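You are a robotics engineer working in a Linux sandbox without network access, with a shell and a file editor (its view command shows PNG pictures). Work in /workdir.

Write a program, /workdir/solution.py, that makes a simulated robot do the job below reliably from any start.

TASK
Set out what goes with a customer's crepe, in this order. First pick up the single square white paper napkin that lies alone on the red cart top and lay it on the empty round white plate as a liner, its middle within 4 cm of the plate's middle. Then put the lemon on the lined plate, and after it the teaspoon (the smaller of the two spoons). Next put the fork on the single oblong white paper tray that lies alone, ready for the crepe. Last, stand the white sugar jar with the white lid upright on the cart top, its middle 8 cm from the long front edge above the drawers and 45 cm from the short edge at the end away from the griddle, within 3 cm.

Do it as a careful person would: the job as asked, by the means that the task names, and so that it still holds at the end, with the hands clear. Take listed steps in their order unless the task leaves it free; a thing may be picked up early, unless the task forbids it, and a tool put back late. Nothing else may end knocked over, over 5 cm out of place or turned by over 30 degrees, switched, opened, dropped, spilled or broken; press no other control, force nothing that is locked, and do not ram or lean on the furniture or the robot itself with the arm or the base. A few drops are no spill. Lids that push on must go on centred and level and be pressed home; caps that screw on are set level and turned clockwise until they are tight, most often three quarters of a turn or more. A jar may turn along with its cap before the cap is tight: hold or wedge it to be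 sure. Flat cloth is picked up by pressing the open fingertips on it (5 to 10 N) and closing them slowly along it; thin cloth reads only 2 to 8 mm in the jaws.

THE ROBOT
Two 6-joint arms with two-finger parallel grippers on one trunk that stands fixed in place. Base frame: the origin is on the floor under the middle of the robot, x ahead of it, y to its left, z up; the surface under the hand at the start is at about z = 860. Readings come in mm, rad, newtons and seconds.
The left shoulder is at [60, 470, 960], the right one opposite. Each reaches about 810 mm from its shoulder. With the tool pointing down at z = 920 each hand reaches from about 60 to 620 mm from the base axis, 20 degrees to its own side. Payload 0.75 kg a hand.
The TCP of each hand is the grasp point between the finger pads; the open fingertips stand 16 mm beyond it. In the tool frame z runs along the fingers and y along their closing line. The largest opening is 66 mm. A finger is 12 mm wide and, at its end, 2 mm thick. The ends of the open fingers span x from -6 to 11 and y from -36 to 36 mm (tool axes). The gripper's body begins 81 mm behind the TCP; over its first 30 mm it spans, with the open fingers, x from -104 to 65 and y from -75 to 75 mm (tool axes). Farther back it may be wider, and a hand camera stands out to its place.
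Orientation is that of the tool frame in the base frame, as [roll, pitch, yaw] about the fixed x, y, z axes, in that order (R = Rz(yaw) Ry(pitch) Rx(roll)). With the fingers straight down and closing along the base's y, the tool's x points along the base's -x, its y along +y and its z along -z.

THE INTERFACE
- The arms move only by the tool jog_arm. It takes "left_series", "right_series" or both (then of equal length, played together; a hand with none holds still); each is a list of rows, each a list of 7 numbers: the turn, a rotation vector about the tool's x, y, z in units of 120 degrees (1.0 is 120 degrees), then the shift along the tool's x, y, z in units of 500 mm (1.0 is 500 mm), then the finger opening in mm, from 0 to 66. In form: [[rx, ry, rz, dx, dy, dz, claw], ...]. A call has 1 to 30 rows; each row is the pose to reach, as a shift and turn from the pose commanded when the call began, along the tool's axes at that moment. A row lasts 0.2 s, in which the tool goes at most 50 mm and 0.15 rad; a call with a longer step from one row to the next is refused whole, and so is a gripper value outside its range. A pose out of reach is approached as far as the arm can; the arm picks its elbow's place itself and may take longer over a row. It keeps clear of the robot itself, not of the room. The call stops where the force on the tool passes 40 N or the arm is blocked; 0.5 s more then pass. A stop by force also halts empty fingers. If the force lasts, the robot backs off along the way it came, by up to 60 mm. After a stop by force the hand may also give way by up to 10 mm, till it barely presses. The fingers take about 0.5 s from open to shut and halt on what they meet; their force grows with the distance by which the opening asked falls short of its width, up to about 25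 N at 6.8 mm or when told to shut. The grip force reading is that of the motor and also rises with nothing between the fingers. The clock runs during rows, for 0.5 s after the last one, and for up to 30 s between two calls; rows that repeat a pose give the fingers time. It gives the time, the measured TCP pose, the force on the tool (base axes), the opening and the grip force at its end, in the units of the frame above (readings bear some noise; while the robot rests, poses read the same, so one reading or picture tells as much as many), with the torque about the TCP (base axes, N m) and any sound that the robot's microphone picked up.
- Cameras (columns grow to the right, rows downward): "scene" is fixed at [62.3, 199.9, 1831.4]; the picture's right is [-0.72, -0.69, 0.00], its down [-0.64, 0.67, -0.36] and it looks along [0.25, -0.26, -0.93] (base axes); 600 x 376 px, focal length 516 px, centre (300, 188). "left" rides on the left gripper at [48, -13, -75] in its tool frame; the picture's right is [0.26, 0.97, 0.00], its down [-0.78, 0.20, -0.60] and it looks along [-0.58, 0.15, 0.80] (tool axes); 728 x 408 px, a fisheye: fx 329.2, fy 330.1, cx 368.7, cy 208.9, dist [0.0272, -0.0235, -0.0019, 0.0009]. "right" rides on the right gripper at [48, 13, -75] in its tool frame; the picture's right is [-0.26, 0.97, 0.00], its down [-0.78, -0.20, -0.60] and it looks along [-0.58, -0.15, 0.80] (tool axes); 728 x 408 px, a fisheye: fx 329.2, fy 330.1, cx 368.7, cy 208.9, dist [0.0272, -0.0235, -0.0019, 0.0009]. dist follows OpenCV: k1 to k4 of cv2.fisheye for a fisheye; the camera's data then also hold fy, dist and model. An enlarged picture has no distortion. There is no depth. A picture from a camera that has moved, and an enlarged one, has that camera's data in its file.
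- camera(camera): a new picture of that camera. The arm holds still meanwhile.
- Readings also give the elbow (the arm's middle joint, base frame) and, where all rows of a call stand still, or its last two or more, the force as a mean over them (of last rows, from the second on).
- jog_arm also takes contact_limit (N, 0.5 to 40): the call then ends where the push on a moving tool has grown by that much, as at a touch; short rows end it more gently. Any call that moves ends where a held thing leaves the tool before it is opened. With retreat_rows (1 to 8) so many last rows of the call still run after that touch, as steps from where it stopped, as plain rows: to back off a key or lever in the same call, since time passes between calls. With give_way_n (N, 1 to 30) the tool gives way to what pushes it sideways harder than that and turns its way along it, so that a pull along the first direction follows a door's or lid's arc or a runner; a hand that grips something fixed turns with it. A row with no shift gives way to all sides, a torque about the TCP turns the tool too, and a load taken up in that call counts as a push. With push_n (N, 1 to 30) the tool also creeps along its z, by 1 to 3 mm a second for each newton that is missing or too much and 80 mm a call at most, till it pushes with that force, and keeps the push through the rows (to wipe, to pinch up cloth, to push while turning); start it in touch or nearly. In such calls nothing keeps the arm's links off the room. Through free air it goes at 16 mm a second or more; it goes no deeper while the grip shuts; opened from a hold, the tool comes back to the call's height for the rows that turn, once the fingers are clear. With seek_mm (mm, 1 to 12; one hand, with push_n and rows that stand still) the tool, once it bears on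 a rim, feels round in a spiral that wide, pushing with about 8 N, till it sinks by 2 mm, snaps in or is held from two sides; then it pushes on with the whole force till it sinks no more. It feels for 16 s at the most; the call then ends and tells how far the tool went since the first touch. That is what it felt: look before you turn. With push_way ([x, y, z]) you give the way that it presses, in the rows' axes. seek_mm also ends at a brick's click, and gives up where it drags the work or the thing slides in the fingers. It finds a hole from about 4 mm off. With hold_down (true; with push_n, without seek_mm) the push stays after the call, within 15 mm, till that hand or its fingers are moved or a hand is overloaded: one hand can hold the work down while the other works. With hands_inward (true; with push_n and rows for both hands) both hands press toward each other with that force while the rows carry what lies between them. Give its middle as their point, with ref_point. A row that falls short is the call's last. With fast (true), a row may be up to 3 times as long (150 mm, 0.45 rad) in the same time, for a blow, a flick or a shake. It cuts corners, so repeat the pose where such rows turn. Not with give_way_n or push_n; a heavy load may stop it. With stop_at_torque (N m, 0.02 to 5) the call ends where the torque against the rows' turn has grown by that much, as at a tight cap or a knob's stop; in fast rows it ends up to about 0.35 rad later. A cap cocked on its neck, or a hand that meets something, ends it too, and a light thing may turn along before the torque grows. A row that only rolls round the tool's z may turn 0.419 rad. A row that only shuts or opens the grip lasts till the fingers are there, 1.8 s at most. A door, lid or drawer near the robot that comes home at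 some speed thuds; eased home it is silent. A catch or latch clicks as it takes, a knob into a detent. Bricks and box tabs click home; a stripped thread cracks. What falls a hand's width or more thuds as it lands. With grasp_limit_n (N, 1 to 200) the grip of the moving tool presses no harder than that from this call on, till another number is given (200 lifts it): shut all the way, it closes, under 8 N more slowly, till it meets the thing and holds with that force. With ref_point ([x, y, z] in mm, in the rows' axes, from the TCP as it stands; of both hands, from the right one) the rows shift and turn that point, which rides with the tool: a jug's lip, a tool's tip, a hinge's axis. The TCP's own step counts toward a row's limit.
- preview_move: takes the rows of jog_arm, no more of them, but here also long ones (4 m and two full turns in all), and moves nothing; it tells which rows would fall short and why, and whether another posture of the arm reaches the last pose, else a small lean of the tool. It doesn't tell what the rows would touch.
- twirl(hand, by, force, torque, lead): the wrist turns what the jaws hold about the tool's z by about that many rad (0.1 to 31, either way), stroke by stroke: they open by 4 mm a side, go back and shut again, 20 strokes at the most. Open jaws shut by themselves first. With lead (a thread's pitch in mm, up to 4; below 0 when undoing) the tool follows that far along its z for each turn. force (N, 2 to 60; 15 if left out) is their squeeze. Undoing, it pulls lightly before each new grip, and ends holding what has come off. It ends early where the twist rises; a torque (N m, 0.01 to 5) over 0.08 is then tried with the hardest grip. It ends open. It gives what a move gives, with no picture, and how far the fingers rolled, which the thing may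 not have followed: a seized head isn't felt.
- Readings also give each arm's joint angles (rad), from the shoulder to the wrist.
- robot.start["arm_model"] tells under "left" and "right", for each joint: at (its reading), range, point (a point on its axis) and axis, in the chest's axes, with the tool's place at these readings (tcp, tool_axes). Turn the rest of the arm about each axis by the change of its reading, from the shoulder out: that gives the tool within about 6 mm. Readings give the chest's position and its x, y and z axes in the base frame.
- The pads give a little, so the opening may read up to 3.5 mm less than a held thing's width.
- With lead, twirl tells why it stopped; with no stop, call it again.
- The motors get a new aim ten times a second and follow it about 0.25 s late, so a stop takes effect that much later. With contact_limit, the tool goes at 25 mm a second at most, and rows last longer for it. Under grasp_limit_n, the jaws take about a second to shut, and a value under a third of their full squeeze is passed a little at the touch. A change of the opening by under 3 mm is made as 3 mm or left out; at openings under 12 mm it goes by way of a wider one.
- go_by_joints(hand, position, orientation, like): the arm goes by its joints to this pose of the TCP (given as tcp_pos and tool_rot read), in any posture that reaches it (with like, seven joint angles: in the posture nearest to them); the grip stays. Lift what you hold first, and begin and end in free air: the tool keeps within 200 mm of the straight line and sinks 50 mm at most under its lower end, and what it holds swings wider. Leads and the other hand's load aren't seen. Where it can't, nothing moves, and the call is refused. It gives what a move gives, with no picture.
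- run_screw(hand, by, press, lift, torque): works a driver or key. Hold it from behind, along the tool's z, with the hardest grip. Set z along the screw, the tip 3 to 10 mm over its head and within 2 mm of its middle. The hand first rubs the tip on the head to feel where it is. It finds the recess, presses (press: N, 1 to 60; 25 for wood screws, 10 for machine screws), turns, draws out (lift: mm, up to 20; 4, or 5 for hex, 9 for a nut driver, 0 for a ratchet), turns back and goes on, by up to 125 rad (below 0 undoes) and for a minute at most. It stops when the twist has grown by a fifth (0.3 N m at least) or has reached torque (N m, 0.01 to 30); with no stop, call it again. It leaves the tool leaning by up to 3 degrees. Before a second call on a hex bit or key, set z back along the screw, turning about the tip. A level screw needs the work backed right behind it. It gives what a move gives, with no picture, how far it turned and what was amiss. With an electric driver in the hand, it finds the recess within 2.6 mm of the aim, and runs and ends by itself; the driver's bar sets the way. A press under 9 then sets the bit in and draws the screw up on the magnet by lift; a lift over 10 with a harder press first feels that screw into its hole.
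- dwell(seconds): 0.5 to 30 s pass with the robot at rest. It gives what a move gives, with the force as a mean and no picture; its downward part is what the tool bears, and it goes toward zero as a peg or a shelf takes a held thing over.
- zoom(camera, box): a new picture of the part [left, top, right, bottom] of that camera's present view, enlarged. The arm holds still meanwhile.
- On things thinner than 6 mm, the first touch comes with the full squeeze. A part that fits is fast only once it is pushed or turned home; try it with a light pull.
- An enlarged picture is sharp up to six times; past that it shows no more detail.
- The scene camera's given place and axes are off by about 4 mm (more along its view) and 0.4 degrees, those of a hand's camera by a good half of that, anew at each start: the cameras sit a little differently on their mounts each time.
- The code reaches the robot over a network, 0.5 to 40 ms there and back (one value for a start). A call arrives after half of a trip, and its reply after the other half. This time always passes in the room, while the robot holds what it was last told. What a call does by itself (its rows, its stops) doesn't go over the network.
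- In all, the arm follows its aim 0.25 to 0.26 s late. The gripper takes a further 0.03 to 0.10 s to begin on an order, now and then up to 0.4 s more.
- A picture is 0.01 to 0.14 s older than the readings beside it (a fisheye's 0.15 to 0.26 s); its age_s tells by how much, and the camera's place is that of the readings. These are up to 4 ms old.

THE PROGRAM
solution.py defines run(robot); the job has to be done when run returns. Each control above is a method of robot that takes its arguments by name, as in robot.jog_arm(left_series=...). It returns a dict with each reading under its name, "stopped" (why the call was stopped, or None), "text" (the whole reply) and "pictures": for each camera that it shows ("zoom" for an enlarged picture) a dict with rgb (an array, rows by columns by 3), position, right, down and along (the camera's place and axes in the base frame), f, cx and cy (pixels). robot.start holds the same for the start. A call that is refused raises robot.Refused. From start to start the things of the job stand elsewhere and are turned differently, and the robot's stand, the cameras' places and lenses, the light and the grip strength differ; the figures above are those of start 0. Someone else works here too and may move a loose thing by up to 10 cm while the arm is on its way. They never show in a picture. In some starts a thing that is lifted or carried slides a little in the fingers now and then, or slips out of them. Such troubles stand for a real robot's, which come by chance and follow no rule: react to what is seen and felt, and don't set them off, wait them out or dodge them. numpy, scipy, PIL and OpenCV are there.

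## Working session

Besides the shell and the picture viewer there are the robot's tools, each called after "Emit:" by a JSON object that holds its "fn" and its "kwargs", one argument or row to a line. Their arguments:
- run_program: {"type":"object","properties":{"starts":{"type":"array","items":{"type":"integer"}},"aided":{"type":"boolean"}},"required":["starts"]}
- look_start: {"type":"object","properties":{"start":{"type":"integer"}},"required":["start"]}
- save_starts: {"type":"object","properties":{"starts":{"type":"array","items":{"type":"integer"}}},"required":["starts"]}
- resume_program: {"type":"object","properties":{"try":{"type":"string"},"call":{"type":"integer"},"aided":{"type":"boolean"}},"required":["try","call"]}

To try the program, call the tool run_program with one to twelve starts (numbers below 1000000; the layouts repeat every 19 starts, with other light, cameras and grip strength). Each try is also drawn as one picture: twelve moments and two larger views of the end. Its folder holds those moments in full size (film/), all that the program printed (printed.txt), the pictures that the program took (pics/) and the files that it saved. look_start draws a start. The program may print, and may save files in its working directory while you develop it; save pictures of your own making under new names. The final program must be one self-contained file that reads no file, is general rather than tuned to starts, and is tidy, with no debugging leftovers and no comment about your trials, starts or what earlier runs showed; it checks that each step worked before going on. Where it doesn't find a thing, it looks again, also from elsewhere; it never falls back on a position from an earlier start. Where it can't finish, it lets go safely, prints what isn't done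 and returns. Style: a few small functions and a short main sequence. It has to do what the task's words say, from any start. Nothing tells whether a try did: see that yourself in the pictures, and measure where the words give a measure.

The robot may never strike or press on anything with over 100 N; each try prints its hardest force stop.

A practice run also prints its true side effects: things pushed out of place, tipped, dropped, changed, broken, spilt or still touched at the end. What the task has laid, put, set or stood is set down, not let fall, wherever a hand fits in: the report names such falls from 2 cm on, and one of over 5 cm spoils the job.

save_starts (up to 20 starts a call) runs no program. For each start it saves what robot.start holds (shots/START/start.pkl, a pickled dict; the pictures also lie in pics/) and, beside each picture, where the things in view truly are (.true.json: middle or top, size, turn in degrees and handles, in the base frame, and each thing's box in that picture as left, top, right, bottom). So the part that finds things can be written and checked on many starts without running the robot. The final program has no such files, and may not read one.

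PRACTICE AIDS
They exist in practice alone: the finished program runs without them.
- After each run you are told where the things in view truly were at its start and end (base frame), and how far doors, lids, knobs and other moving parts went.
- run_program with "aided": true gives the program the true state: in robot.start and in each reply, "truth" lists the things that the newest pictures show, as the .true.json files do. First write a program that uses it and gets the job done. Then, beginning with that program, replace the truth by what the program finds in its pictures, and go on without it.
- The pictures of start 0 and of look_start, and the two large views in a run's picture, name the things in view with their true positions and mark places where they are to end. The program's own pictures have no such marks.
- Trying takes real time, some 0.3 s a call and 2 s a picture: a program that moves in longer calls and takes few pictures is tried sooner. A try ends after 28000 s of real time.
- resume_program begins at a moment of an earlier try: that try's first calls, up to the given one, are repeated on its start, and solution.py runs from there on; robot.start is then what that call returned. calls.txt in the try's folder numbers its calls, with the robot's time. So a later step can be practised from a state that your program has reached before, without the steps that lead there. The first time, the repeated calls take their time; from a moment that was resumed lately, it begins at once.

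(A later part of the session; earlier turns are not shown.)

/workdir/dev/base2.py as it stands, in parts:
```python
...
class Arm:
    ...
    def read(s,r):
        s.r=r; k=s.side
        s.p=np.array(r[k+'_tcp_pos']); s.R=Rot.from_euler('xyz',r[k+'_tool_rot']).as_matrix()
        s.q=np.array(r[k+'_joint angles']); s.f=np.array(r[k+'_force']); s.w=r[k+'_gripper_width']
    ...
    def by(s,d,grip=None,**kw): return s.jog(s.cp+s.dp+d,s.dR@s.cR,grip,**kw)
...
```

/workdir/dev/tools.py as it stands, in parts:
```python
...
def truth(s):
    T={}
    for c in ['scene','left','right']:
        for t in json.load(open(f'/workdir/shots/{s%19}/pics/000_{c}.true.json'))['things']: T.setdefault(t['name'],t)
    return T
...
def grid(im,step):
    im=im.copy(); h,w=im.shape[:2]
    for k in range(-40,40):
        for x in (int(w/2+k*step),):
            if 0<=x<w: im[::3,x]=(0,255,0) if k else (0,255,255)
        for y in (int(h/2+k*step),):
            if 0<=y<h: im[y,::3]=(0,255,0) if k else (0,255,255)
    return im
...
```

View /workdir/tmp/a.png

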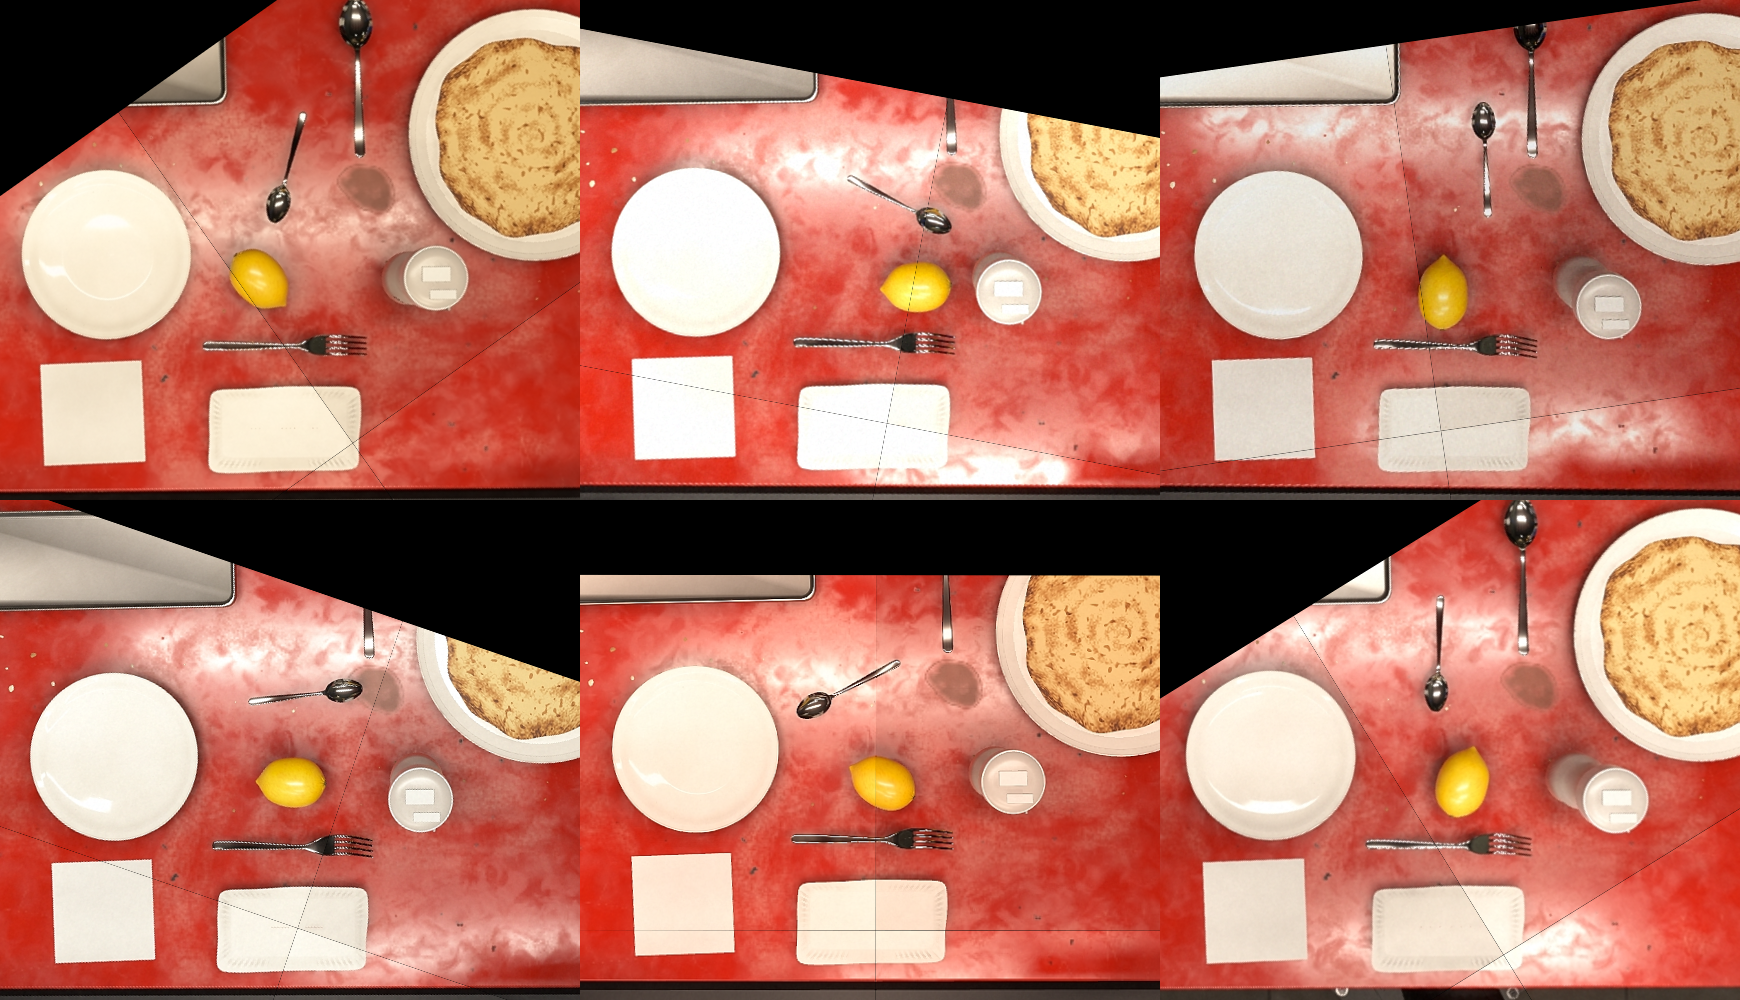

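```bash
cd /workdir; mkdir -p src; cat > src/1_head.py <<'E'
"""Set out a napkin, a lemon, a teaspoon, a fork and the sugar jar on the crepe cart.

The fixed camera finds the things and checks each step. A hand's own camera first finds the
hand's true pose from the outlines of the white dishes, then finds the thing again from close by.
Lengths are in mm and angles in rad, in the base frame.
"""
from collections import namedtuple
from itertools import product

import cv2
import numpy as np
from scipy.ndimage import gaussian_filter, map_coordinates
from scipy.optimize import least_squares
from scipy.spatial import cKDTree
from scipy.spatial.transform import Rotation

TOP = 860.0  # height of the cart top
UP = np.array([0.0, 0.0, 1.0])
DEG = np.pi / 180


class Trouble(Exception):
    """A step did not go as planned; the job looks again before it goes on."""


def turn(vector):
    return Rotation.from_rotvec(vector).as_matrix()


def turn_vector(matrix):
    return Rotation.from_matrix(matrix).as_rotvec()


def toward(yaw):
    return np.array([np.cos(yaw), np.sin(yaw), 0.0])


def apart(a, b):
    """Distance of two points as seen from above."""
    return float(np.hypot(a[0] - b[0], a[1] - b[1]))

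E
cat > src/2_see.py <<'E'

# ---------------------------------------------------------------- pictures

def camera_axes(pic):
    return np.array([pic["right"], pic["down"], pic["along"]], float).T


def project(pic, points):
    """Pixel (column, row) of base-frame points."""
    x, y, z = np.moveaxis((points - np.asarray(pic["position"])) @ camera_axes(pic), -1, 0)
    if pic.get("model") == "fisheye":
        r = np.hypot(x, y) + 1e-9
        angle = np.arctan2(r, z)
        scale = angle * np.polyval([*pic["dist"][::-1], 1], np.minimum(angle, 1.4) ** 2) / r
    else:
        scale = 1 / np.maximum(z, 1e-3)
    return np.stack([pic["cx"] - 0.5 + pic["f"] * scale * x,
                     pic["cy"] - 0.5 + pic.get("fy", pic["f"]) * scale * y], -1)


def plane_view(pic, middle, half, step, across=(1, 0, 0), down=(0, 1, 0)):
    """The picture laid onto a square in space: its colours, where it is in view, its points."""
    u, v = np.meshgrid(*[np.arange(-(half // step), half // step + 1) * step] * 2)
    points = middle + u[..., None] * across + v[..., None] * down
    pixels = project(pic, points).astype(np.float32)
    rgb = cv2.remap(pic["rgb"], pixels, None, cv2.INTER_LINEAR, borderMode=cv2.BORDER_REPLICATE)
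    in_view = ((pixels > 0) & (pixels < np.array(pic["rgb"].shape[1::-1]) - 1)).all(-1)
    return rgb, in_view, points


def channels(rgb):
    return np.moveaxis(rgb.astype(np.float32), -1, 0)


def pale(rgb, step=None):
    r, g, b = channels(rgb)
    return np.clip((np.minimum(g, b) / (r + 1) - 0.3) / 0.55, 0, 1) * np.clip(r / 50 - 1, 0, 1)


def yellow(rgb, step=None):
    r, g, b = channels(rgb)
    return np.clip(((np.minimum(r, g) - b) / (r + 20) - 0.15) / 0.3, 0, 1)


def steel(rgb, step):
    """Cutlery is darker or greyer than what lies around it."""
    r, g, _ = channels(rgb)
    r0, g0, _ = channels(cv2.medianBlur(rgb, int(28 / step) * 2 + 1))
    darker = (1 - r / (r0 + 1) - 0.12) / 0.4
    greyer = ((r0 - g0 - r + g) / np.maximum(r0 - g0, 90) - 0.3) / 0.5
    return np.clip(np.maximum(darker, greyer), 0, 1)


# ---------------------------------------------------------------- things

def oval(length, width):
    a = np.linspace(0, 2 * np.pi, 48, endpoint=False)
    return np.stack([length / 2 * np.cos(a), width / 2 * np.sin(a)], 1)


def mirrored(*side):
    """Outline of a thing that is symmetric about its length, from (x, half width) pairs."""
    side = np.array(side, float)
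    return np.concatenate([side * [1, -1], side[::-1]])


# outline about the middle, its height over the cart top, colour, turn that repeats it, least score
Kind = namedtuple("Kind", "outline height colour period least")
TEASPOON = mirrored((-70, 3), (-62, 4.5), (15, 2.5), (24, 4), (32, 11), (45, 14.5), (60, 11.5), (70, 3))
KINDS = {
    "plate": Kind(oval(199, 199), 19, pale, 0, 0.3),
    "platter": Kind(oval(300, 300), 16, pale, 0, 0.2),
    "tray": Kind(mirrored((-90, 43), (-83, 50), (83, 50), (90, 43)), 8, pale, np.pi, 0.3),
    "napkin": Kind(mirrored((-60.5, 60.5), (60.5, 60.5)), 0, pale, np.pi / 2, 0.3),
    "jar": Kind(oval(67, 67), 146, pale, 0, 0.2),
    "lemon": Kind(oval(78, 58), 28, yellow, np.pi, 0.5),
    "teaspoon": Kind(TEASPOON, 8, steel, 2 * np.pi, 0.4),
    "tablespoon": Kind(TEASPOON * 1.4, 10, steel, 2 * np.pi, 0.4),
    "fork": Kind(mirrored((-97, 4), (-88, 5), (15, 3), (36, 11), (60, 12.5), (97, 11)),
                 10, steel, 2 * np.pi, 0.35),
}
Thing = namedtuple("Thing", "name place yaw score")


def outline_of(thing):
    """Points along a thing's outline in space, and their outward directions."""
    corners = np.pad(KINDS[thing.name].outline, ((0, 0), (0, 1))) @ turn(UP * thing.yaw).T
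    points, outward = [], []
    for a, b in zip(corners, np.roll(corners, -1, 0)):
        length = apart(a, b)
        count = int(np.ceil(length / 9))
        points += [thing.place + a + (b - a) * (i + 0.5) / count for i in range(count)]
        outward += [np.cross(b - a, UP) / length] * count
    return np.array(points), np.array(outward)


def stencil(outline, yaw, step):
    """Weights that add up what is inside an outline and take off the band just outside it."""
    half = int((np.hypot(*outline.T).max() + 10) / step)
    fine = np.zeros((6 * half + 3,) * 2, np.uint8)
    corners = outline @ turn(UP * yaw)[:2, :2].T * 3 / step + 3 * half + 1
    cv2.fillPoly(fine, [np.round(corners * 16).astype(np.int32)], 1, shift=4)
    depth = cv2.distanceTransform(fine, cv2.DIST_L2, 5) * step / 3
    gap = cv2.distanceTransform(1 - fine, cv2.DIST_L2, 5) * step / 3
    inside = (fine > 0) * (0.1 + np.exp(-depth / 4))
    outside = (gap > 0) * (gap < 8) * 1.0
    weights = inside / inside.sum() - outside / outside.sum()
    return 9 * cv2.resize(weights.astype(np.float32), (2 * half + 1,) * 2, interpolation=cv2.INTER_AREA)


def match(pic, name, around, reach, yaws, step, taken=()):
    """The place within reach of a point, and the turn, where a thing's shape fits best."""
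    kind = KINDS[name]
    middle = np.array([around[0], around[1], around[2] + kind.height])
    rgb, in_view, points = plane_view(pic, middle, reach + np.hypot(*kind.outline.T).max() + 12, step)
    colour = kind.colour(rgb, step) * in_view
    allowed = np.linalg.norm(points - middle, axis=-1) <= reach
    for place, radius in taken:
        allowed &= np.linalg.norm((points - place)[..., :2], axis=-1) > radius
    best = Thing(name, middle, 0.0, -1.0)
    for yaw in yaws:
        scores = cv2.filter2D(colour, -1, stencil(kind.outline, yaw, step)) * allowed
        at = np.unravel_index(scores.argmax(), scores.shape)
        if scores[at] > best.score:
            best = Thing(name, points[at], float(yaw), float(scores[at]))
    return best


def foot(thing):
    return thing.place - UP * KINDS[thing.name].height


def search(pic, name, around, reach, taken=()):
    period = KINDS[name].period
    return match(pic, name, around, reach, np.arange(0, period, 5 * DEG) if period else [0], 2.5, taken)


def refine(pic, thing, reach=6, swing=4):
    yaws = thing.yaw + np.linspace(-swing, swing, 9) * DEG if KINDS[thing.name].period else [0]
    return match(pic, thing.name, foot(thing), reach, yaws, 1.0)

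E
cat > tmp/p1.py <<'E'
import sys,pickle,json,time; sys.path.insert(0,'/workdir/dev')
from tools import truth
exec(open('src/1_head.py').read()+open('src/2_see.py').read())
np.set_printoptions(precision=0,suppress=True,linewidth=200)
N={'plate':'side plate','tray':'paper tray','napkin':'paper napkin','jar':'sugar jar','lemon':'lemon','teaspoon':'teaspoon','fork':'fork'}
pics=[(s,[r for n,k,r in pickle.load(open(f'runs/007_start{s}/log.pkl','rb'))[1] if n=='camera'][0]['pictures']['scene']) for s in (1,4,5,7,11,17)]
pics+=[(s,pickle.load(open(f'shots/{s}/start.pkl','rb'))['pictures']['scene']) for s in range(20,40)]
for s,pic in pics:
    T=truth(s); line=f'{s:2d} '; t0=time.time()
    for n,tn in N.items():
        a=search(pic,n,(450,80,TOP),380); b=search(pic,n,(450,80,TOP),380,[(a.place,60)]); a=refine(pic,a)
        e=apart(a.place,T[tn]['centre'])
        line+=f'|{n[:3]} {"XX" if e>18 else "%2d"%e} {a.score:.2f} {b.score:.2f}'
    print(line)
print(time.time()-t0)
E
python3 tmp/p1.py
```

```text
 1 |pla 11 0.49 0.28|tra  9 0.64 0.33|nap 10 0.76 0.42|jar  9 0.47 0.28|lem 11 0.82 0.14|tea 11 0.71 0.54|for XX 0.58 0.54
 4 |pla  3 0.66 0.30|tra  2 0.57 0.37|nap  3 0.83 0.50|jar  2 0.62 0.31|lem  6 0.83 0.14|tea XX 0.59 0.52|for  3 0.61 0.41
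 5 |pla  5 0.68 0.34|tra  4 0.43 0.33|nap  4 0.80 0.37|jar  4 0.59 0.33|lem  8 0.77 0.11|tea XX 0.63 0.49|for XX 0.49 0.44
 7 |pla  5 0.78 0.28|tra  4 0.67 0.36|nap  5 0.88 0.47|jar  2 0.67 0.32|lem  6 0.84 0.16|tea  4 0.72 0.58|for  2 0.65 0.48
11 |pla  3 0.57 0.26|tra  5 0.59 0.31|nap  6 0.75 0.43|jar  4 0.57 0.26|lem  3 0.82 0.14|tea  2 0.73 0.57|for  5 0.65 0.47
17 |pla  8 0.56 0.27|tra XX 0.38 0.35|nap  7 0.68 0.33|jar  5 0.61 0.30|lem  8 0.76 0.13|tea XX 0.57 0.56|for XX 0.59 0.51
20 |pla  3 0.65 0.25|tra  3 0.44 0.37|nap  2 0.80 0.43|jar  2 0.60 0.42|lem  4 0.81 0.13|tea  2 0.68 0.53|for  2 0.57 0.46
21 |pla 13 0.76 0.33|tra 12 0.51 0.35|nap 12 0.65 0.43|jar 11 0.76 0.39|lem 14 0.81 0.10|tea XX 0.57 0.51|for 10 0.48 0.44
22 |pla  3 0.40 0.30|tra  4 0.50 0.35|nap  4 0.62 0.44|jar  5 0.39 0.37|lem  6 0.78 0.16|tea  4 0.77 0.55|for XX 0.64 0.53
23 |pla  3 0.86 0.30|tra  5 0.50 0.41|nap  5 0.88 0.48|jar  3 0.72 0.36|lem  3 0.85 0.11|tea  3 0.75 0.58|for  5 0.64 0.48
24 |pla  4 0.64 0.27|tra  4 0.53 0.35|nap  5 0.84 0.44|jar  2 0.62 0.37|lem  4 0.81 0.11|tea  4 0.79 0.56|for  3 0.64 0.48
25 |pla  5 0.73 0.27|tra  4 0.45 0.37|nap  5 0.83 0.53|jar  3 0.66 0.42|lem  7 0.80 0.12|tea  4 0.79 0.60|for  4 0.61 0.44
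26 |pla  5 0.64 0.29|tra  3 0.62 0.36|nap XX 0.47 0.39|jar XX 0.45 0.40|lem  6 0.85 0.13|tea XX 0.62 0.60|for  4 0.68 0.50
27 |pla  6 0.58 0.26|tra  7 0.45 0.33|nap  7 0.78 0.45|jar  6 0.59 0.28|lem  9 0.79 0.13|tea  6 0.75 0.57|for XX 0.58 0.54
28 |pla  2 0.62 0.26|tra  4 0.42 0.37|nap  2 0.77 0.41|jar  4 0.58 0.29|lem  6 0.79 0.12|tea XX 0.61 0.53|for  4 0.49 0.44
29 |pla  6 0.36 0.27|tra  5 0.54 0.32|nap XX 0.48 0.46|jar  4 0.62 0.30|lem  8 0.79 0.13|tea  4 0.73 0.58|for  5 0.64 0.57
30 |pla  7 0.47 0.29|tra 13 0.42 0.34|nap 10 0.40 0.40|jar XX 0.39 0.35|lem 13 0.53 0.13|tea 12 0.64 0.50|for XX 0.56 0.49
31 |pla  8 0.61 0.22|tra  6 0.42 0.31|nap XX 0.37 0.31|jar  5 0.56 0.31|lem  7 0.81 0.19|tea  8 0.67 0.54|for  7 0.53 0.45
32 |pla  2 0.69 0.23|tra  2 0.41 0.34|nap  2 0.79 0.46|jar  2 0.64 0.29|lem  2 0.81 0.11|tea XX 0.53 0.54|for  2 0.56 0.46
33 |pla  6 0.62 0.32|tra  4 0.47 0.37|nap  6 0.81 0.39|jar  5 0.60 0.30|lem  1 0.76 0.14|tea  6 0.78 0.51|for  6 0.57 0.46
34 |pla  1 0.67 0.24|tra  0 0.47 0.28|nap  1 0.57 0.37|jar XX 0.32 0.30|lem  3 0.83 0.15|tea  2 0.79 0.58|for XX 0.66 0.47
35 |pla 14 0.33 0.29|tra 13 0.43 0.38|nap XX 0.42 0.41|jar 13 0.59 0.31|lem 12 0.79 0.12|tea 13 0.72 0.56|for XX 0.57 0.53
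36 |pla  5 0.57 0.26|tra  5 0.45 0.34|nap  5 0.68 0.39|jar  2 0.61 0.33|lem  6 0.76 0.13|tea  4 0.65 0.55|for XX 0.57 0.51
37 |pla  8 0.54 0.28|tra  9 0.60 0.53|nap 10 0.84 0.48|jar  6 0.42 0.33|lem  6 0.84 0.12|tea  8 0.77 0.55|for  6 0.63 0.54
38 |pla  6 0.51 0.27|tra  6 0.55 0.32|nap XX 0.41 0.40|jar  6 0.39 0.37|lem  7 0.80 0.13|tea  5 0.59 0.54|for XX 0.59 0.47
39 |pla  4 0.53 0.25|tra  5 0.43 0.34|nap  6 0.61 0.44|jar  5 0.61 0.35|lem  6 0.81 0.12|tea  3 0.75 0.57|for  5 0.60 0.56
3.1408445835113525
```

```bash
cd /workdir; cat > tmp/p2.py <<'E'
import sys,pickle,json,time; sys.path.insert(0,'/workdir/dev')
from tools import truth
exec(open('src/1_head.py').read()+open('src/2_see.py').read())
rows=[]
for s in (4,5,17):
    LOG=pickle.load(open(f'runs/007_start{s}/log.pkl','rb'))[1]
    pic=[r for n,k,r in LOG if n=='camera'][0]['pictures']['scene']; zs=[r['pictures']['zoom'] for n,k,r in LOG if n=='zoom']
    c=np.array(truth(s)['side plate']['centre'])+[60,-210,0]; step=1.25
    rgb=plane_view(pic,c,230,step)[0]
    big=np.vstack([np.hstack([zs[0]['rgb'],zs[2]['rgb']]),np.hstack([zs[1]['rgb'],zs[3]['rgb']])]); zp=dict(zs[0],rgb=big)
    rz=plane_view(zp,c,230,step)[0]
    g=lambda a:np.repeat((np.clip(a,0,1)*255).astype(np.uint8)[...,None],3,2)
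    rows.append(np.hstack([g(steel(rgb,step)),g(steel(rz,step)),g(rz[...,0]/255),g(rz[...,2]/255)]))
cv2.imwrite('tmp/a.png',np.vstack(rows)[...,::-1])
E
python3 tmp/p2.py
```

```text
(no output)
```

View /workdir/tmp/a.png

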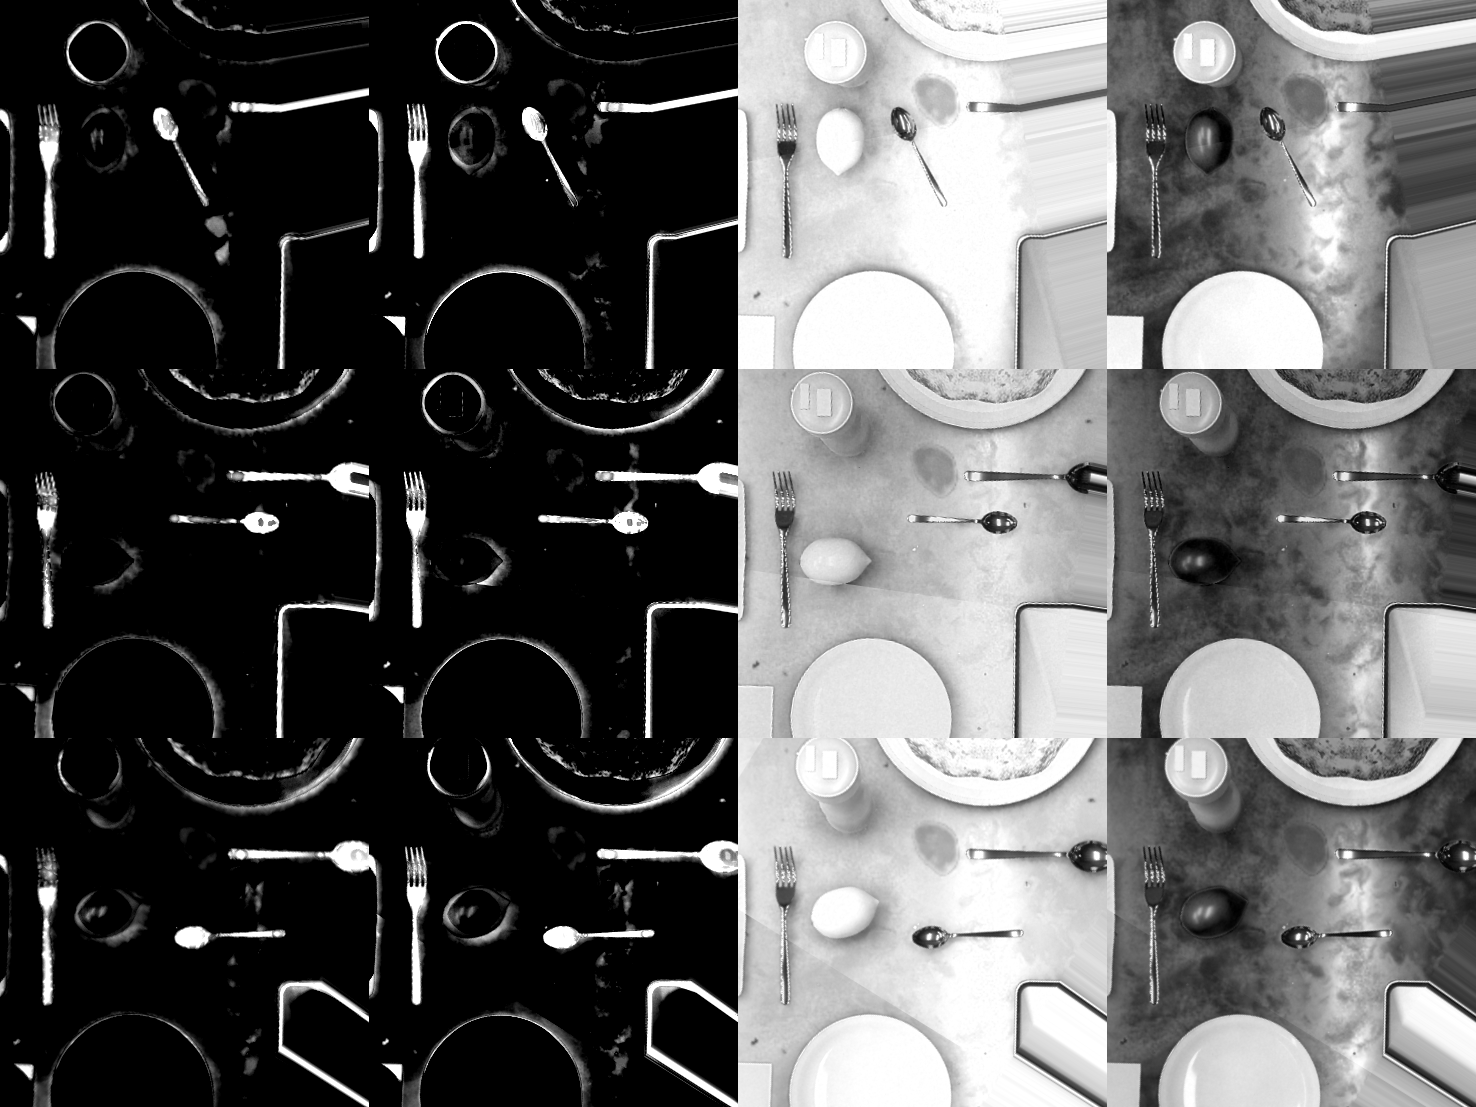

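```bash
cd /workdir; cat > tmp/p3.py <<'E'
import sys,pickle,json,time; sys.path.insert(0,'/workdir/dev')
from tools import truth,grid
exec(open('src/1_head.py').read()+open('src/2_see.py').read())
N={'tray':'paper tray','lemon':'lemon','teaspoon':'teaspoon','fork':'fork','plate':'side plate','napkin':'paper napkin'}
acc={n:[] for n in N}
for s in (1,4,5,7,11,17):
    LOG=pickle.load(open(f'runs/007_start{s}/log.pkl','rb'))[1]
    zs=[r['pictures']['zoom'] for n,k,r in LOG if n=='zoom']
    big=np.vstack([np.hstack([zs[0]['rgb'],zs[2]['rgb']]),np.hstack([zs[1]['rgb'],zs[3]['rgb']])]); zp=dict(zs[0],rgb=big)
    T=truth(s); c=np.array(T['side plate']['centre']); 
    pl=refine(zp,search(zp,'plate',(c[0],c[1],TOP),30)); off=(pl.place-c)*[1,1,0]
    for n,tn in N.items():
        t=T[tn]; yaw=t.get('yaw',2.3)*DEG+(np.pi/2 if n=='tray' else 0); p=np.array([*t['centre'][:2],TOP+KINDS[n].height])+off
        a=refine(zp,Thing(n,p,yaw,0),6,3)
        if s in(1,4): print(n,(a.place-p)[:2].round(1),round((a.yaw-yaw)/DEG,1),round(a.score,2))
        rgb=plane_view(zp,a.place,110,.5,toward(a.yaw),toward(a.yaw+np.pi/2))[0]
        acc[n].append(KINDS[n].colour(rgb,.5))
out=[]
for n in N:
    im=grid(np.repeat((np.mean(acc[n],0)*200).astype(np.uint8)[...,None],3,2),40)
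    cv2.polylines(im,[np.round((KINDS[n].outline*2+220)*16).astype(np.int32)],True,(255,0,0),1,shift=4); out.append(im)
cv2.imwrite('tmp/a.png',np.vstack([np.hstack(out[:3]),np.hstack(out[3:])])[...,::-1])
E
python3 tmp/p3.py
```

```text
tray [ 2. -2.] 1.5 0.75
lemon [4. 1.] -1.5 0.87
teaspoon [3. 0.] 0.8 0.81
fork [ 2. -2.] 0.0 0.72
plate [0. 0.] 90.0 0.55
napkin [ 0. -1.] 0.0 0.88
tray [0. 0.] 0.8 0.56
lemon [-1. -3.] -3.0 0.87
teaspoon [-1. -1.] 0.0 0.66
fork [0. 0.] -0.8 0.68
plate [0. 0.] 90.0 0.72
napkin [0. 0.] 0.0 0.91
```

View /workdir/tmp/a.png

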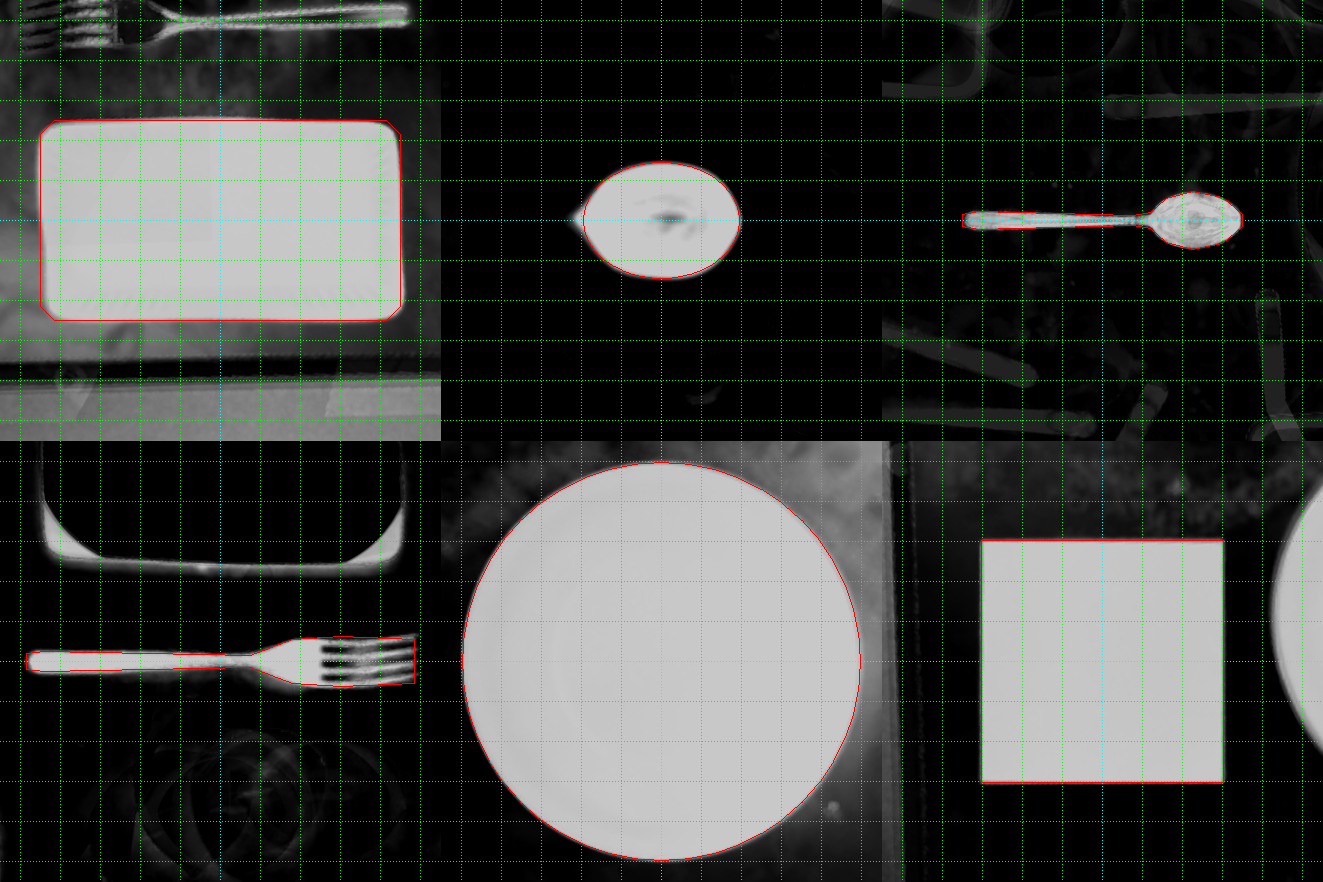

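```bash
cd /workdir; cat > tmp/p1.py <<'E'
import sys,pickle,json,time; sys.path.insert(0,'/workdir/dev')
from tools import truth
exec(open('src/1_head.py').read()+open('src/2_see.py').read())
np.set_printoptions(precision=2,suppress=True,linewidth=200)
N={'plate':'side plate','tray':'paper tray','napkin':'paper napkin','jar':'sugar jar','lemon':'lemon','teaspoon':'teaspoon','fork':'fork'}
pics=[(s,[r for n,k,r in pickle.load(open(f'runs/007_start{s}/log.pkl','rb'))[1] if n=='camera'][0]['pictures']['scene']) for s in (1,4,5,7,11,17)]
pics+=[(s,pickle.load(open(f'shots/{s}/start.pkl','rb'))['pictures']['scene']) for s in list(range(20,40))+[0,2,3,8,9,10,12,13,14,15,16,18,19]]
def evaluate(names,score=lambda pic,t:t.score):
  for n in names:
    good=[];bad=[]
    for s,pic in pics:
        T=truth(s); c=T[N[n]]['centre']
        a=refine(pic,search(pic,n,(c[0],c[1],TOP),18)); b=refine(pic,search(pic,n,(450,80,TOP),380,[(np.array(c),45)]))
        good.append(score(pic,a)); bad.append(score(pic,b))
    good=np.array(good); bad=np.array(bad); m=good-bad; o=np.argsort(m)[:7]
    print(n,'good',np.percentile(good,[10,25,50]),'bad',np.percentile(bad,[50,90,100]),'worst',[(pics[i][0],round(good[i].item(),2),round(bad[i].item(),2)) for i in o])
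E
cat > tmp/p4.py <<'E'
exec(open('tmp/p1.py').read())
def pale2(rgb,step):
    b=channels(rgb)[2]; step_=np.clip((b-cv2.GaussianBlur(b,(0,0),7/step))/16,-1,1)
    return 0.4*pale(rgb)+0.3*(1+step_)
for n in ('plate','tray','napkin','jar'): KINDS[n]=KINDS[n]._replace(colour=pale2)
evaluate(['plate','tray','napkin','jar'])
def stencil(outline, yaw, step):
    half = int((np.hypot(*outline.T).max() + 14) / step)
    fine = np.zeros((6 * half + 3,) * 2, np.uint8)
    corners = outline @ turn(UP * yaw)[:2, :2].T * 3 / step + 3 * half + 1
    cv2.fillPoly(fine, [np.round(corners * 16).astype(np.int32)], 1, shift=4)
    gap = cv2.distanceTransform(1 - fine, cv2.DIST_L2, 5) * step / 3
    inside = (fine > 0) * 1.0
    outside = (gap > 1.5) * (gap < 12) * 1.0
    weights = (inside - K*outside) / inside.sum()
    return 9 * cv2.resize(weights.astype(np.float32), (2 * half + 1,) * 2, interpolation=cv2.INTER_AREA)
for K in (1,1.5): evaluate(['teaspoon','fork'])
E
time python3 tmp/p4.py
```

```text
plate good [0.5  0.58 0.64] bad [0.19 0.21 0.22] worst [(22, 0.35, 0.19), (0, 0.38, 0.19), (35, 0.39, 0.19), (29, 0.42, 0.18), (14, 0.52, 0.22), (1, 0.57, 0.2), (38, 0.56, 0.17)]
tray good [0.41 0.45 0.5 ] bad [0.33 0.36 0.38] worst [(9, 0.37, 0.33), (8, 0.38, 0.33), (32, 0.39, 0.33), (28, 0.42, 0.35), (25, 0.42, 0.34), (23, 0.43, 0.34), (39, 0.42, 0.32)]
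napkin good [0.43 0.59 0.69] bad [0.42 0.48 0.5 ] worst [(26, 0.28, 0.5), (31, 0.26, 0.43), (38, 0.37, 0.39), (35, 0.43, 0.44), (29, 0.46, 0.47), (30, 0.43, 0.36), (39, 0.57, 0.44)]
jar good [0.44 0.6  0.69] bad [0.3  0.35 0.38] worst [(34, 0.12, 0.36), (0, 0.25, 0.38), (26, 0.44, 0.35), (22, 0.4, 0.3), (13, 0.44, 0.28), (30, 0.5, 0.33), (38, 0.54, 0.35)]
teaspoon good [0.7  0.75 0.81] bad [0.57 0.63 0.68] worst [(19, 0.57, 0.57), (5, 0.7, 0.68), (10, 0.74, 0.68), (28, 0.69, 0.61), (18, 0.74, 0.66), (4, 0.68, 0.59), (21, 0.66, 0.54)]
fork good [0.5  0.57 0.62] bad [0.57 0.7  0.75] worst [(30, 0.18, 0.66), (0, 0.33, 0.71), (34, 0.52, 0.75), (8, 0.51, 0.66), (38, 0.57, 0.69), (15, 0.43, 0.55), (13, 0.46, 0.58)]
teaspoon good [0.69 0.74 0.81] bad [0.5  0.54 0.6 ] worst [(19, 0.52, 0.51), (5, 0.69, 0.6), (10, 0.74, 0.59), (32, 0.72, 0.56), (21, 0.66, 0.47), (28, 0.69, 0.5), (18, 0.74, 0.53)]
fork good [0.47 0.55 0.59] bad [0.54 0.62 0.67] worst [(30, 0.14, 0.57), (0, 0.25, 0.63), (34, 0.5, 0.67), (8, 0.48, 0.59), (15, 0.39, 0.5), (13, 0.43, 0.53), (38, 0.55, 0.62)]
real	2m30.675s
user	2m21.311s
sys	0m9.799s
```

```bash
cd /workdir; python3 - <<'E'
s=open('src/2_see.py').read()
a=s.index('def match(')
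s=s[:a]+'''def wholeness(colour, middle, step, thing):
    """How clearly the two faintest of eight parts of a thing's outline show."""
    points, outward = outline_of(thing)

    def at(offsets):
        spots = (points + np.multiply.outer(offsets, outward) - middle) / step + len(colour) // 2
        return map_coordinates(colour, [spots[..., 1], spots[..., 0]], order=1)

    contrast = at([-1.5, -3, -5]).max(0) - at([4, 6, 8]).mean(0)
    side = np.round((np.arctan2(outward[:, 1], outward[:, 0]) - thing.yaw) / (np.pi / 2)) % 4
    part = 2 * side + (np.cross(points - thing.place, outward)[:, 2] > 0)
    return float(np.mean(sorted(contrast[part == k].mean() for k in set(part))[:2]))


def match(pic, name, around, reach, yaws, step, count=1):
    """The places within reach of a point where a thing's shape fits best, with their turns."""
    kind = KINDS[name]
    middle = around + UP * kind.height
    rgb, in_view, points = plane_view(pic, middle, reach + np.hypot(*kind.outline.T).max() + 16, step)
    colour = kind.colour(rgb, step) * in_view
    scores = np.array([cv2.filter2D(colour, -1, stencil(kind.outline, yaw, step)) for yaw in yaws])
    best = np.where(np.linalg.norm(points - middle, axis=-1) <= reach, scores.max(0), -1)
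    found = []
    for _ in range(count):
        at = np.unravel_index(best.argmax(), best.shape)
        thing = Thing(name, points[at], yaws[scores[:, at[0], at[1]].argmax()], best[at], 0)
        found.append(thing._replace(whole=wholeness(colour, middle, step, thing)))
        best[np.linalg.norm(points - points[at], axis=-1) < 30] = -1
    return found


def foot(thing):
    return thing.place - UP * KINDS[thing.name].height


def search(pic, name, around, reach, count=5):
    period = KINDS[name].period
    yaws = np.arange(0, period, 5 * DEG) if period else [0]
    return [refine(pic, thing) for thing in match(pic, name, around, reach, yaws, 2.5, count)]


def refine(pic, thing, reach=5, swing=3):
    yaws = thing.yaw + np.linspace(-swing, swing, 7) * DEG if KINDS[thing.name].period else [0]
    return match(pic, thing.name, foot(thing), reach, yaws, 1.0)[0]

'''
s=s.replace('"name place yaw score"','"name place yaw score whole"')
s=s.replace('''def pale(rgb, step=None):
    r, g, b = channels(rgb)
    return np.clip((np.minimum(g, b) / (r + 1) - 0.3) / 0.55, 0, 1) * np.clip(r / 50 - 1, 0, 1)
''','''def pale(rgb, step):
    """White things have little red tint, and even in glare they are paler than what is around."""
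    r, g, b = channels(rgb)
    white = np.clip((np.minimum(g, b) / (r + 1) - 0.3) / 0.55, 0, 1) * np.clip(r / 50 - 1, 0, 1)
    paler = np.clip((b - cv2.GaussianBlur(b, (0, 0), 7 / step)) / 16, -1, 1)
    return 0.4 * white + 0.3 * (1 + paler)
''')
open('src/2_see.py','w').write(s)
s=open('tmp/p1.py').read()
s=s.replace("a=refine(pic,search(pic,n,(c[0],c[1],TOP),18)); b=refine(pic,search(pic,n,(450,80,TOP),380,[(np.array(c),45)]))","F=search(pic,n,np.array((450,80,TOP)),380); a=[t for t in F if apart(t.place,c)<19]; b=[t for t in F if apart(t.place,c)>=19]")
s=s.replace("good.append(score(pic,a)); bad.append(score(pic,b))","good.append(max([score(pic,t) for t in a]+[-1])); bad.append(max(score(pic,t) for t in b))")
open('tmp/p1.py','w').write(s)
E
cat > tmp/p4.py <<'E'
exec(open('tmp/p1.py').read())
evaluate(['plate','tray','napkin','jar','teaspoon','fork'],lambda pic,t:t.whole)
E
time python3 tmp/p4.py
```

```text
plate good [0.43 0.65 0.74] bad [0.09 0.18 0.25] worst [(0, 0.01, 0.08), (22, 0.15, 0.21), (29, 0.3, 0.09), (35, 0.31, 0.08), (34, 0.54, 0.16), (19, 0.46, 0.08), (39, 0.47, 0.03)]
tray good [0.08 0.16 0.35] bad [0.06 0.13 0.19] worst [(24, -0.12, 0.08), (30, -0.09, 0.09), (13, 0.07, 0.16), (8, 0.02, 0.03), (38, 0.17, 0.18), (28, 0.09, 0.08), (16, 0.16, 0.1)]
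napkin good [-0.    0.21  0.76] bad [0.02 0.09 0.23] worst [(26, -1.0, 0.23), (31, -0.14, 0.02), (29, -0.07, 0.08), (38, -0.03, -0.01), (30, 0.01, 0.01), (13, 0.07, 0.01), (39, 0.11, 0.04)]
jar good [0.37 0.58 0.71] bad [0.05 0.35 0.39] worst [(34, -1.0, 0.37), (0, -1.0, 0.35), (26, 0.32, 0.32), (22, 0.31, 0.27), (3, 0.38, 0.16), (14, 0.57, 0.35), (30, 0.5, 0.21)]
teaspoon good [0.67 0.74 0.9 ] bad [0.25 0.34 0.48] worst [(30, 0.72, 0.48), (19, 0.58, 0.26), (5, 0.57, 0.25), (9, 0.67, 0.33), (23, 0.67, 0.26), (17, 0.8, 0.36), (28, 0.59, 0.14)]
fork good [-0.02  0.08  0.18] bad [0.21 0.7  0.72] worst [(30, -1.0, 0.62), (15, -1.0, 0.25), (13, -1.0, 0.15), (1, 0.01, 0.72), (37, 0.03, 0.71), (34, -0.1, 0.58), (0, 0.08, 0.72)]
real	2m16.321s
user	2m14.842s
sys	0m1.818s
```

```bash
cd /workdir; cat > tmp/p4.py <<'E'
exec(open('tmp/p1.py').read())
old=steel
def steel2(rgb,step):
    k=int(3/step)*2+1
    return cv2.morphologyEx(old(rgb,step),cv2.MORPH_CLOSE,cv2.getStructuringElement(cv2.MORPH_ELLIPSE,(k,k)))
def wholeness(colour, middle, step, thing):
    points, outward = outline_of(thing)
    def at(offsets):
        spots = (points + np.multiply.outer(offsets, outward) - middle) / step + len(colour) // 2
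        return map_coordinates(colour, [spots[..., 1], spots[..., 0]], order=1)
    contrast = at([-1.5, -3, -5]).max(0) - at([4, 6, 8]).mean(0)
    side = np.round((np.arctan2(outward[:, 1], outward[:, 0]) - thing.yaw) / (np.pi / 2)) % 4
    part = 2 * side + (np.cross(points - thing.place, outward)[:, 2] > 0)
    return np.array([contrast[part == k].mean() for k in sorted(set(part))])
for n in ('fork','teaspoon','tablespoon'): KINDS[n]=KINDS[n]._replace(colour=steel2)
acc=[]
for s,pic in pics[:7]+[pics[26]]:
    T=truth(s); c=np.array(T['fork']['centre'])*[1,1,0]+UP*TOP
    a=search(pic,'fork',c,18,1)[0]; b=search(pic,'fork',c+[330,-90,0],60,1)[0]; d=search(pic,'tablespoon',c+[330,-90,0],60,1)[0]; e=search(pic,'tablespoon',c,30,1)[0]
    print(s,'%.2f'%a.score,a.whole,'| on tbsp %.2f'%b.score,b.whole,'tbsp %.2f'%d.score,d.place[:2]-c[:2],'on fork %.2f'%e.score)
    acc.append(np.vstack([plane_view(pic,t.place,110,1,toward(t.yaw),toward(t.yaw+np.pi/2))[0][70:150] for t in (a,d)]))
cv2.imwrite('tmp/a.png',cv2.resize(np.vstack([np.hstack(acc[:4]),np.hstack(acc[4:])]),None,fx=1.5,fy=1.5)[...,::-1])
E
time python3 tmp/p4.py
```

```text
1 0.65 [0.44 0.44 0.96 0.77 1.   0.75 0.98] | on tbsp 0.58 [0.95 0.88 0.9  0.73 0.97 0.71 0.92] tbsp 0.70 [316.5 -79. ] on fork 0.51
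4 0.65 [0.59 0.54 0.89 0.83 1.   0.83 0.94] | on tbsp 0.22 [ 0.    0.    0.65  0.   -0.03  0.    0.66] tbsp 0.22 [320.5 -94. ] on fork 0.54
5 0.54 [0.63 0.6  0.81 0.71 0.93 0.64 0.89] | on tbsp 0.48 [0.   0.   0.91 0.44 0.72 0.53 0.91] tbsp 0.55 [316.5 -96. ] on fork 0.43
7 0.74 [0.79 1.   0.92 0.95 1.   0.99 0.92] | on tbsp 0.18 [0.   0.   0.56 0.   0.71 0.   0.57] tbsp 0.19 [315.5 -91.5] on fork 0.60
11 0.74 [0.67 0.92 0.98 0.88 1.   0.94 0.99] | on tbsp 0.30 [0.   0.   0.93 0.   1.   0.   0.94] tbsp 0.31 [325. -90.] on fork 0.58
17 0.56 [0.27 0.23 0.96 0.69 1.   0.67 0.98] | on tbsp 0.60 [0.37 0.01 0.97 0.57 0.96 0.73 0.99] tbsp 0.71 [319. -84.] on fork 0.48
20 0.62 [0.44 0.63 0.96 0.82 1.   0.72 0.99] | on tbsp 0.36 [0.   0.   0.83 0.34 0.65 0.32 0.81] tbsp 0.33 [319.5 -89. ] on fork 0.53
0 0.41 [0.   0.16 0.75 0.4  0.31 0.58 0.82] | on tbsp 0.63 [1.   0.95 0.99 0.65 1.   0.77 1.  ] tbsp 0.75 [ 320.  -101.5] on fork 0.36
real	0m8.668s
user	0m8.024s
sys	0m0.815s
```

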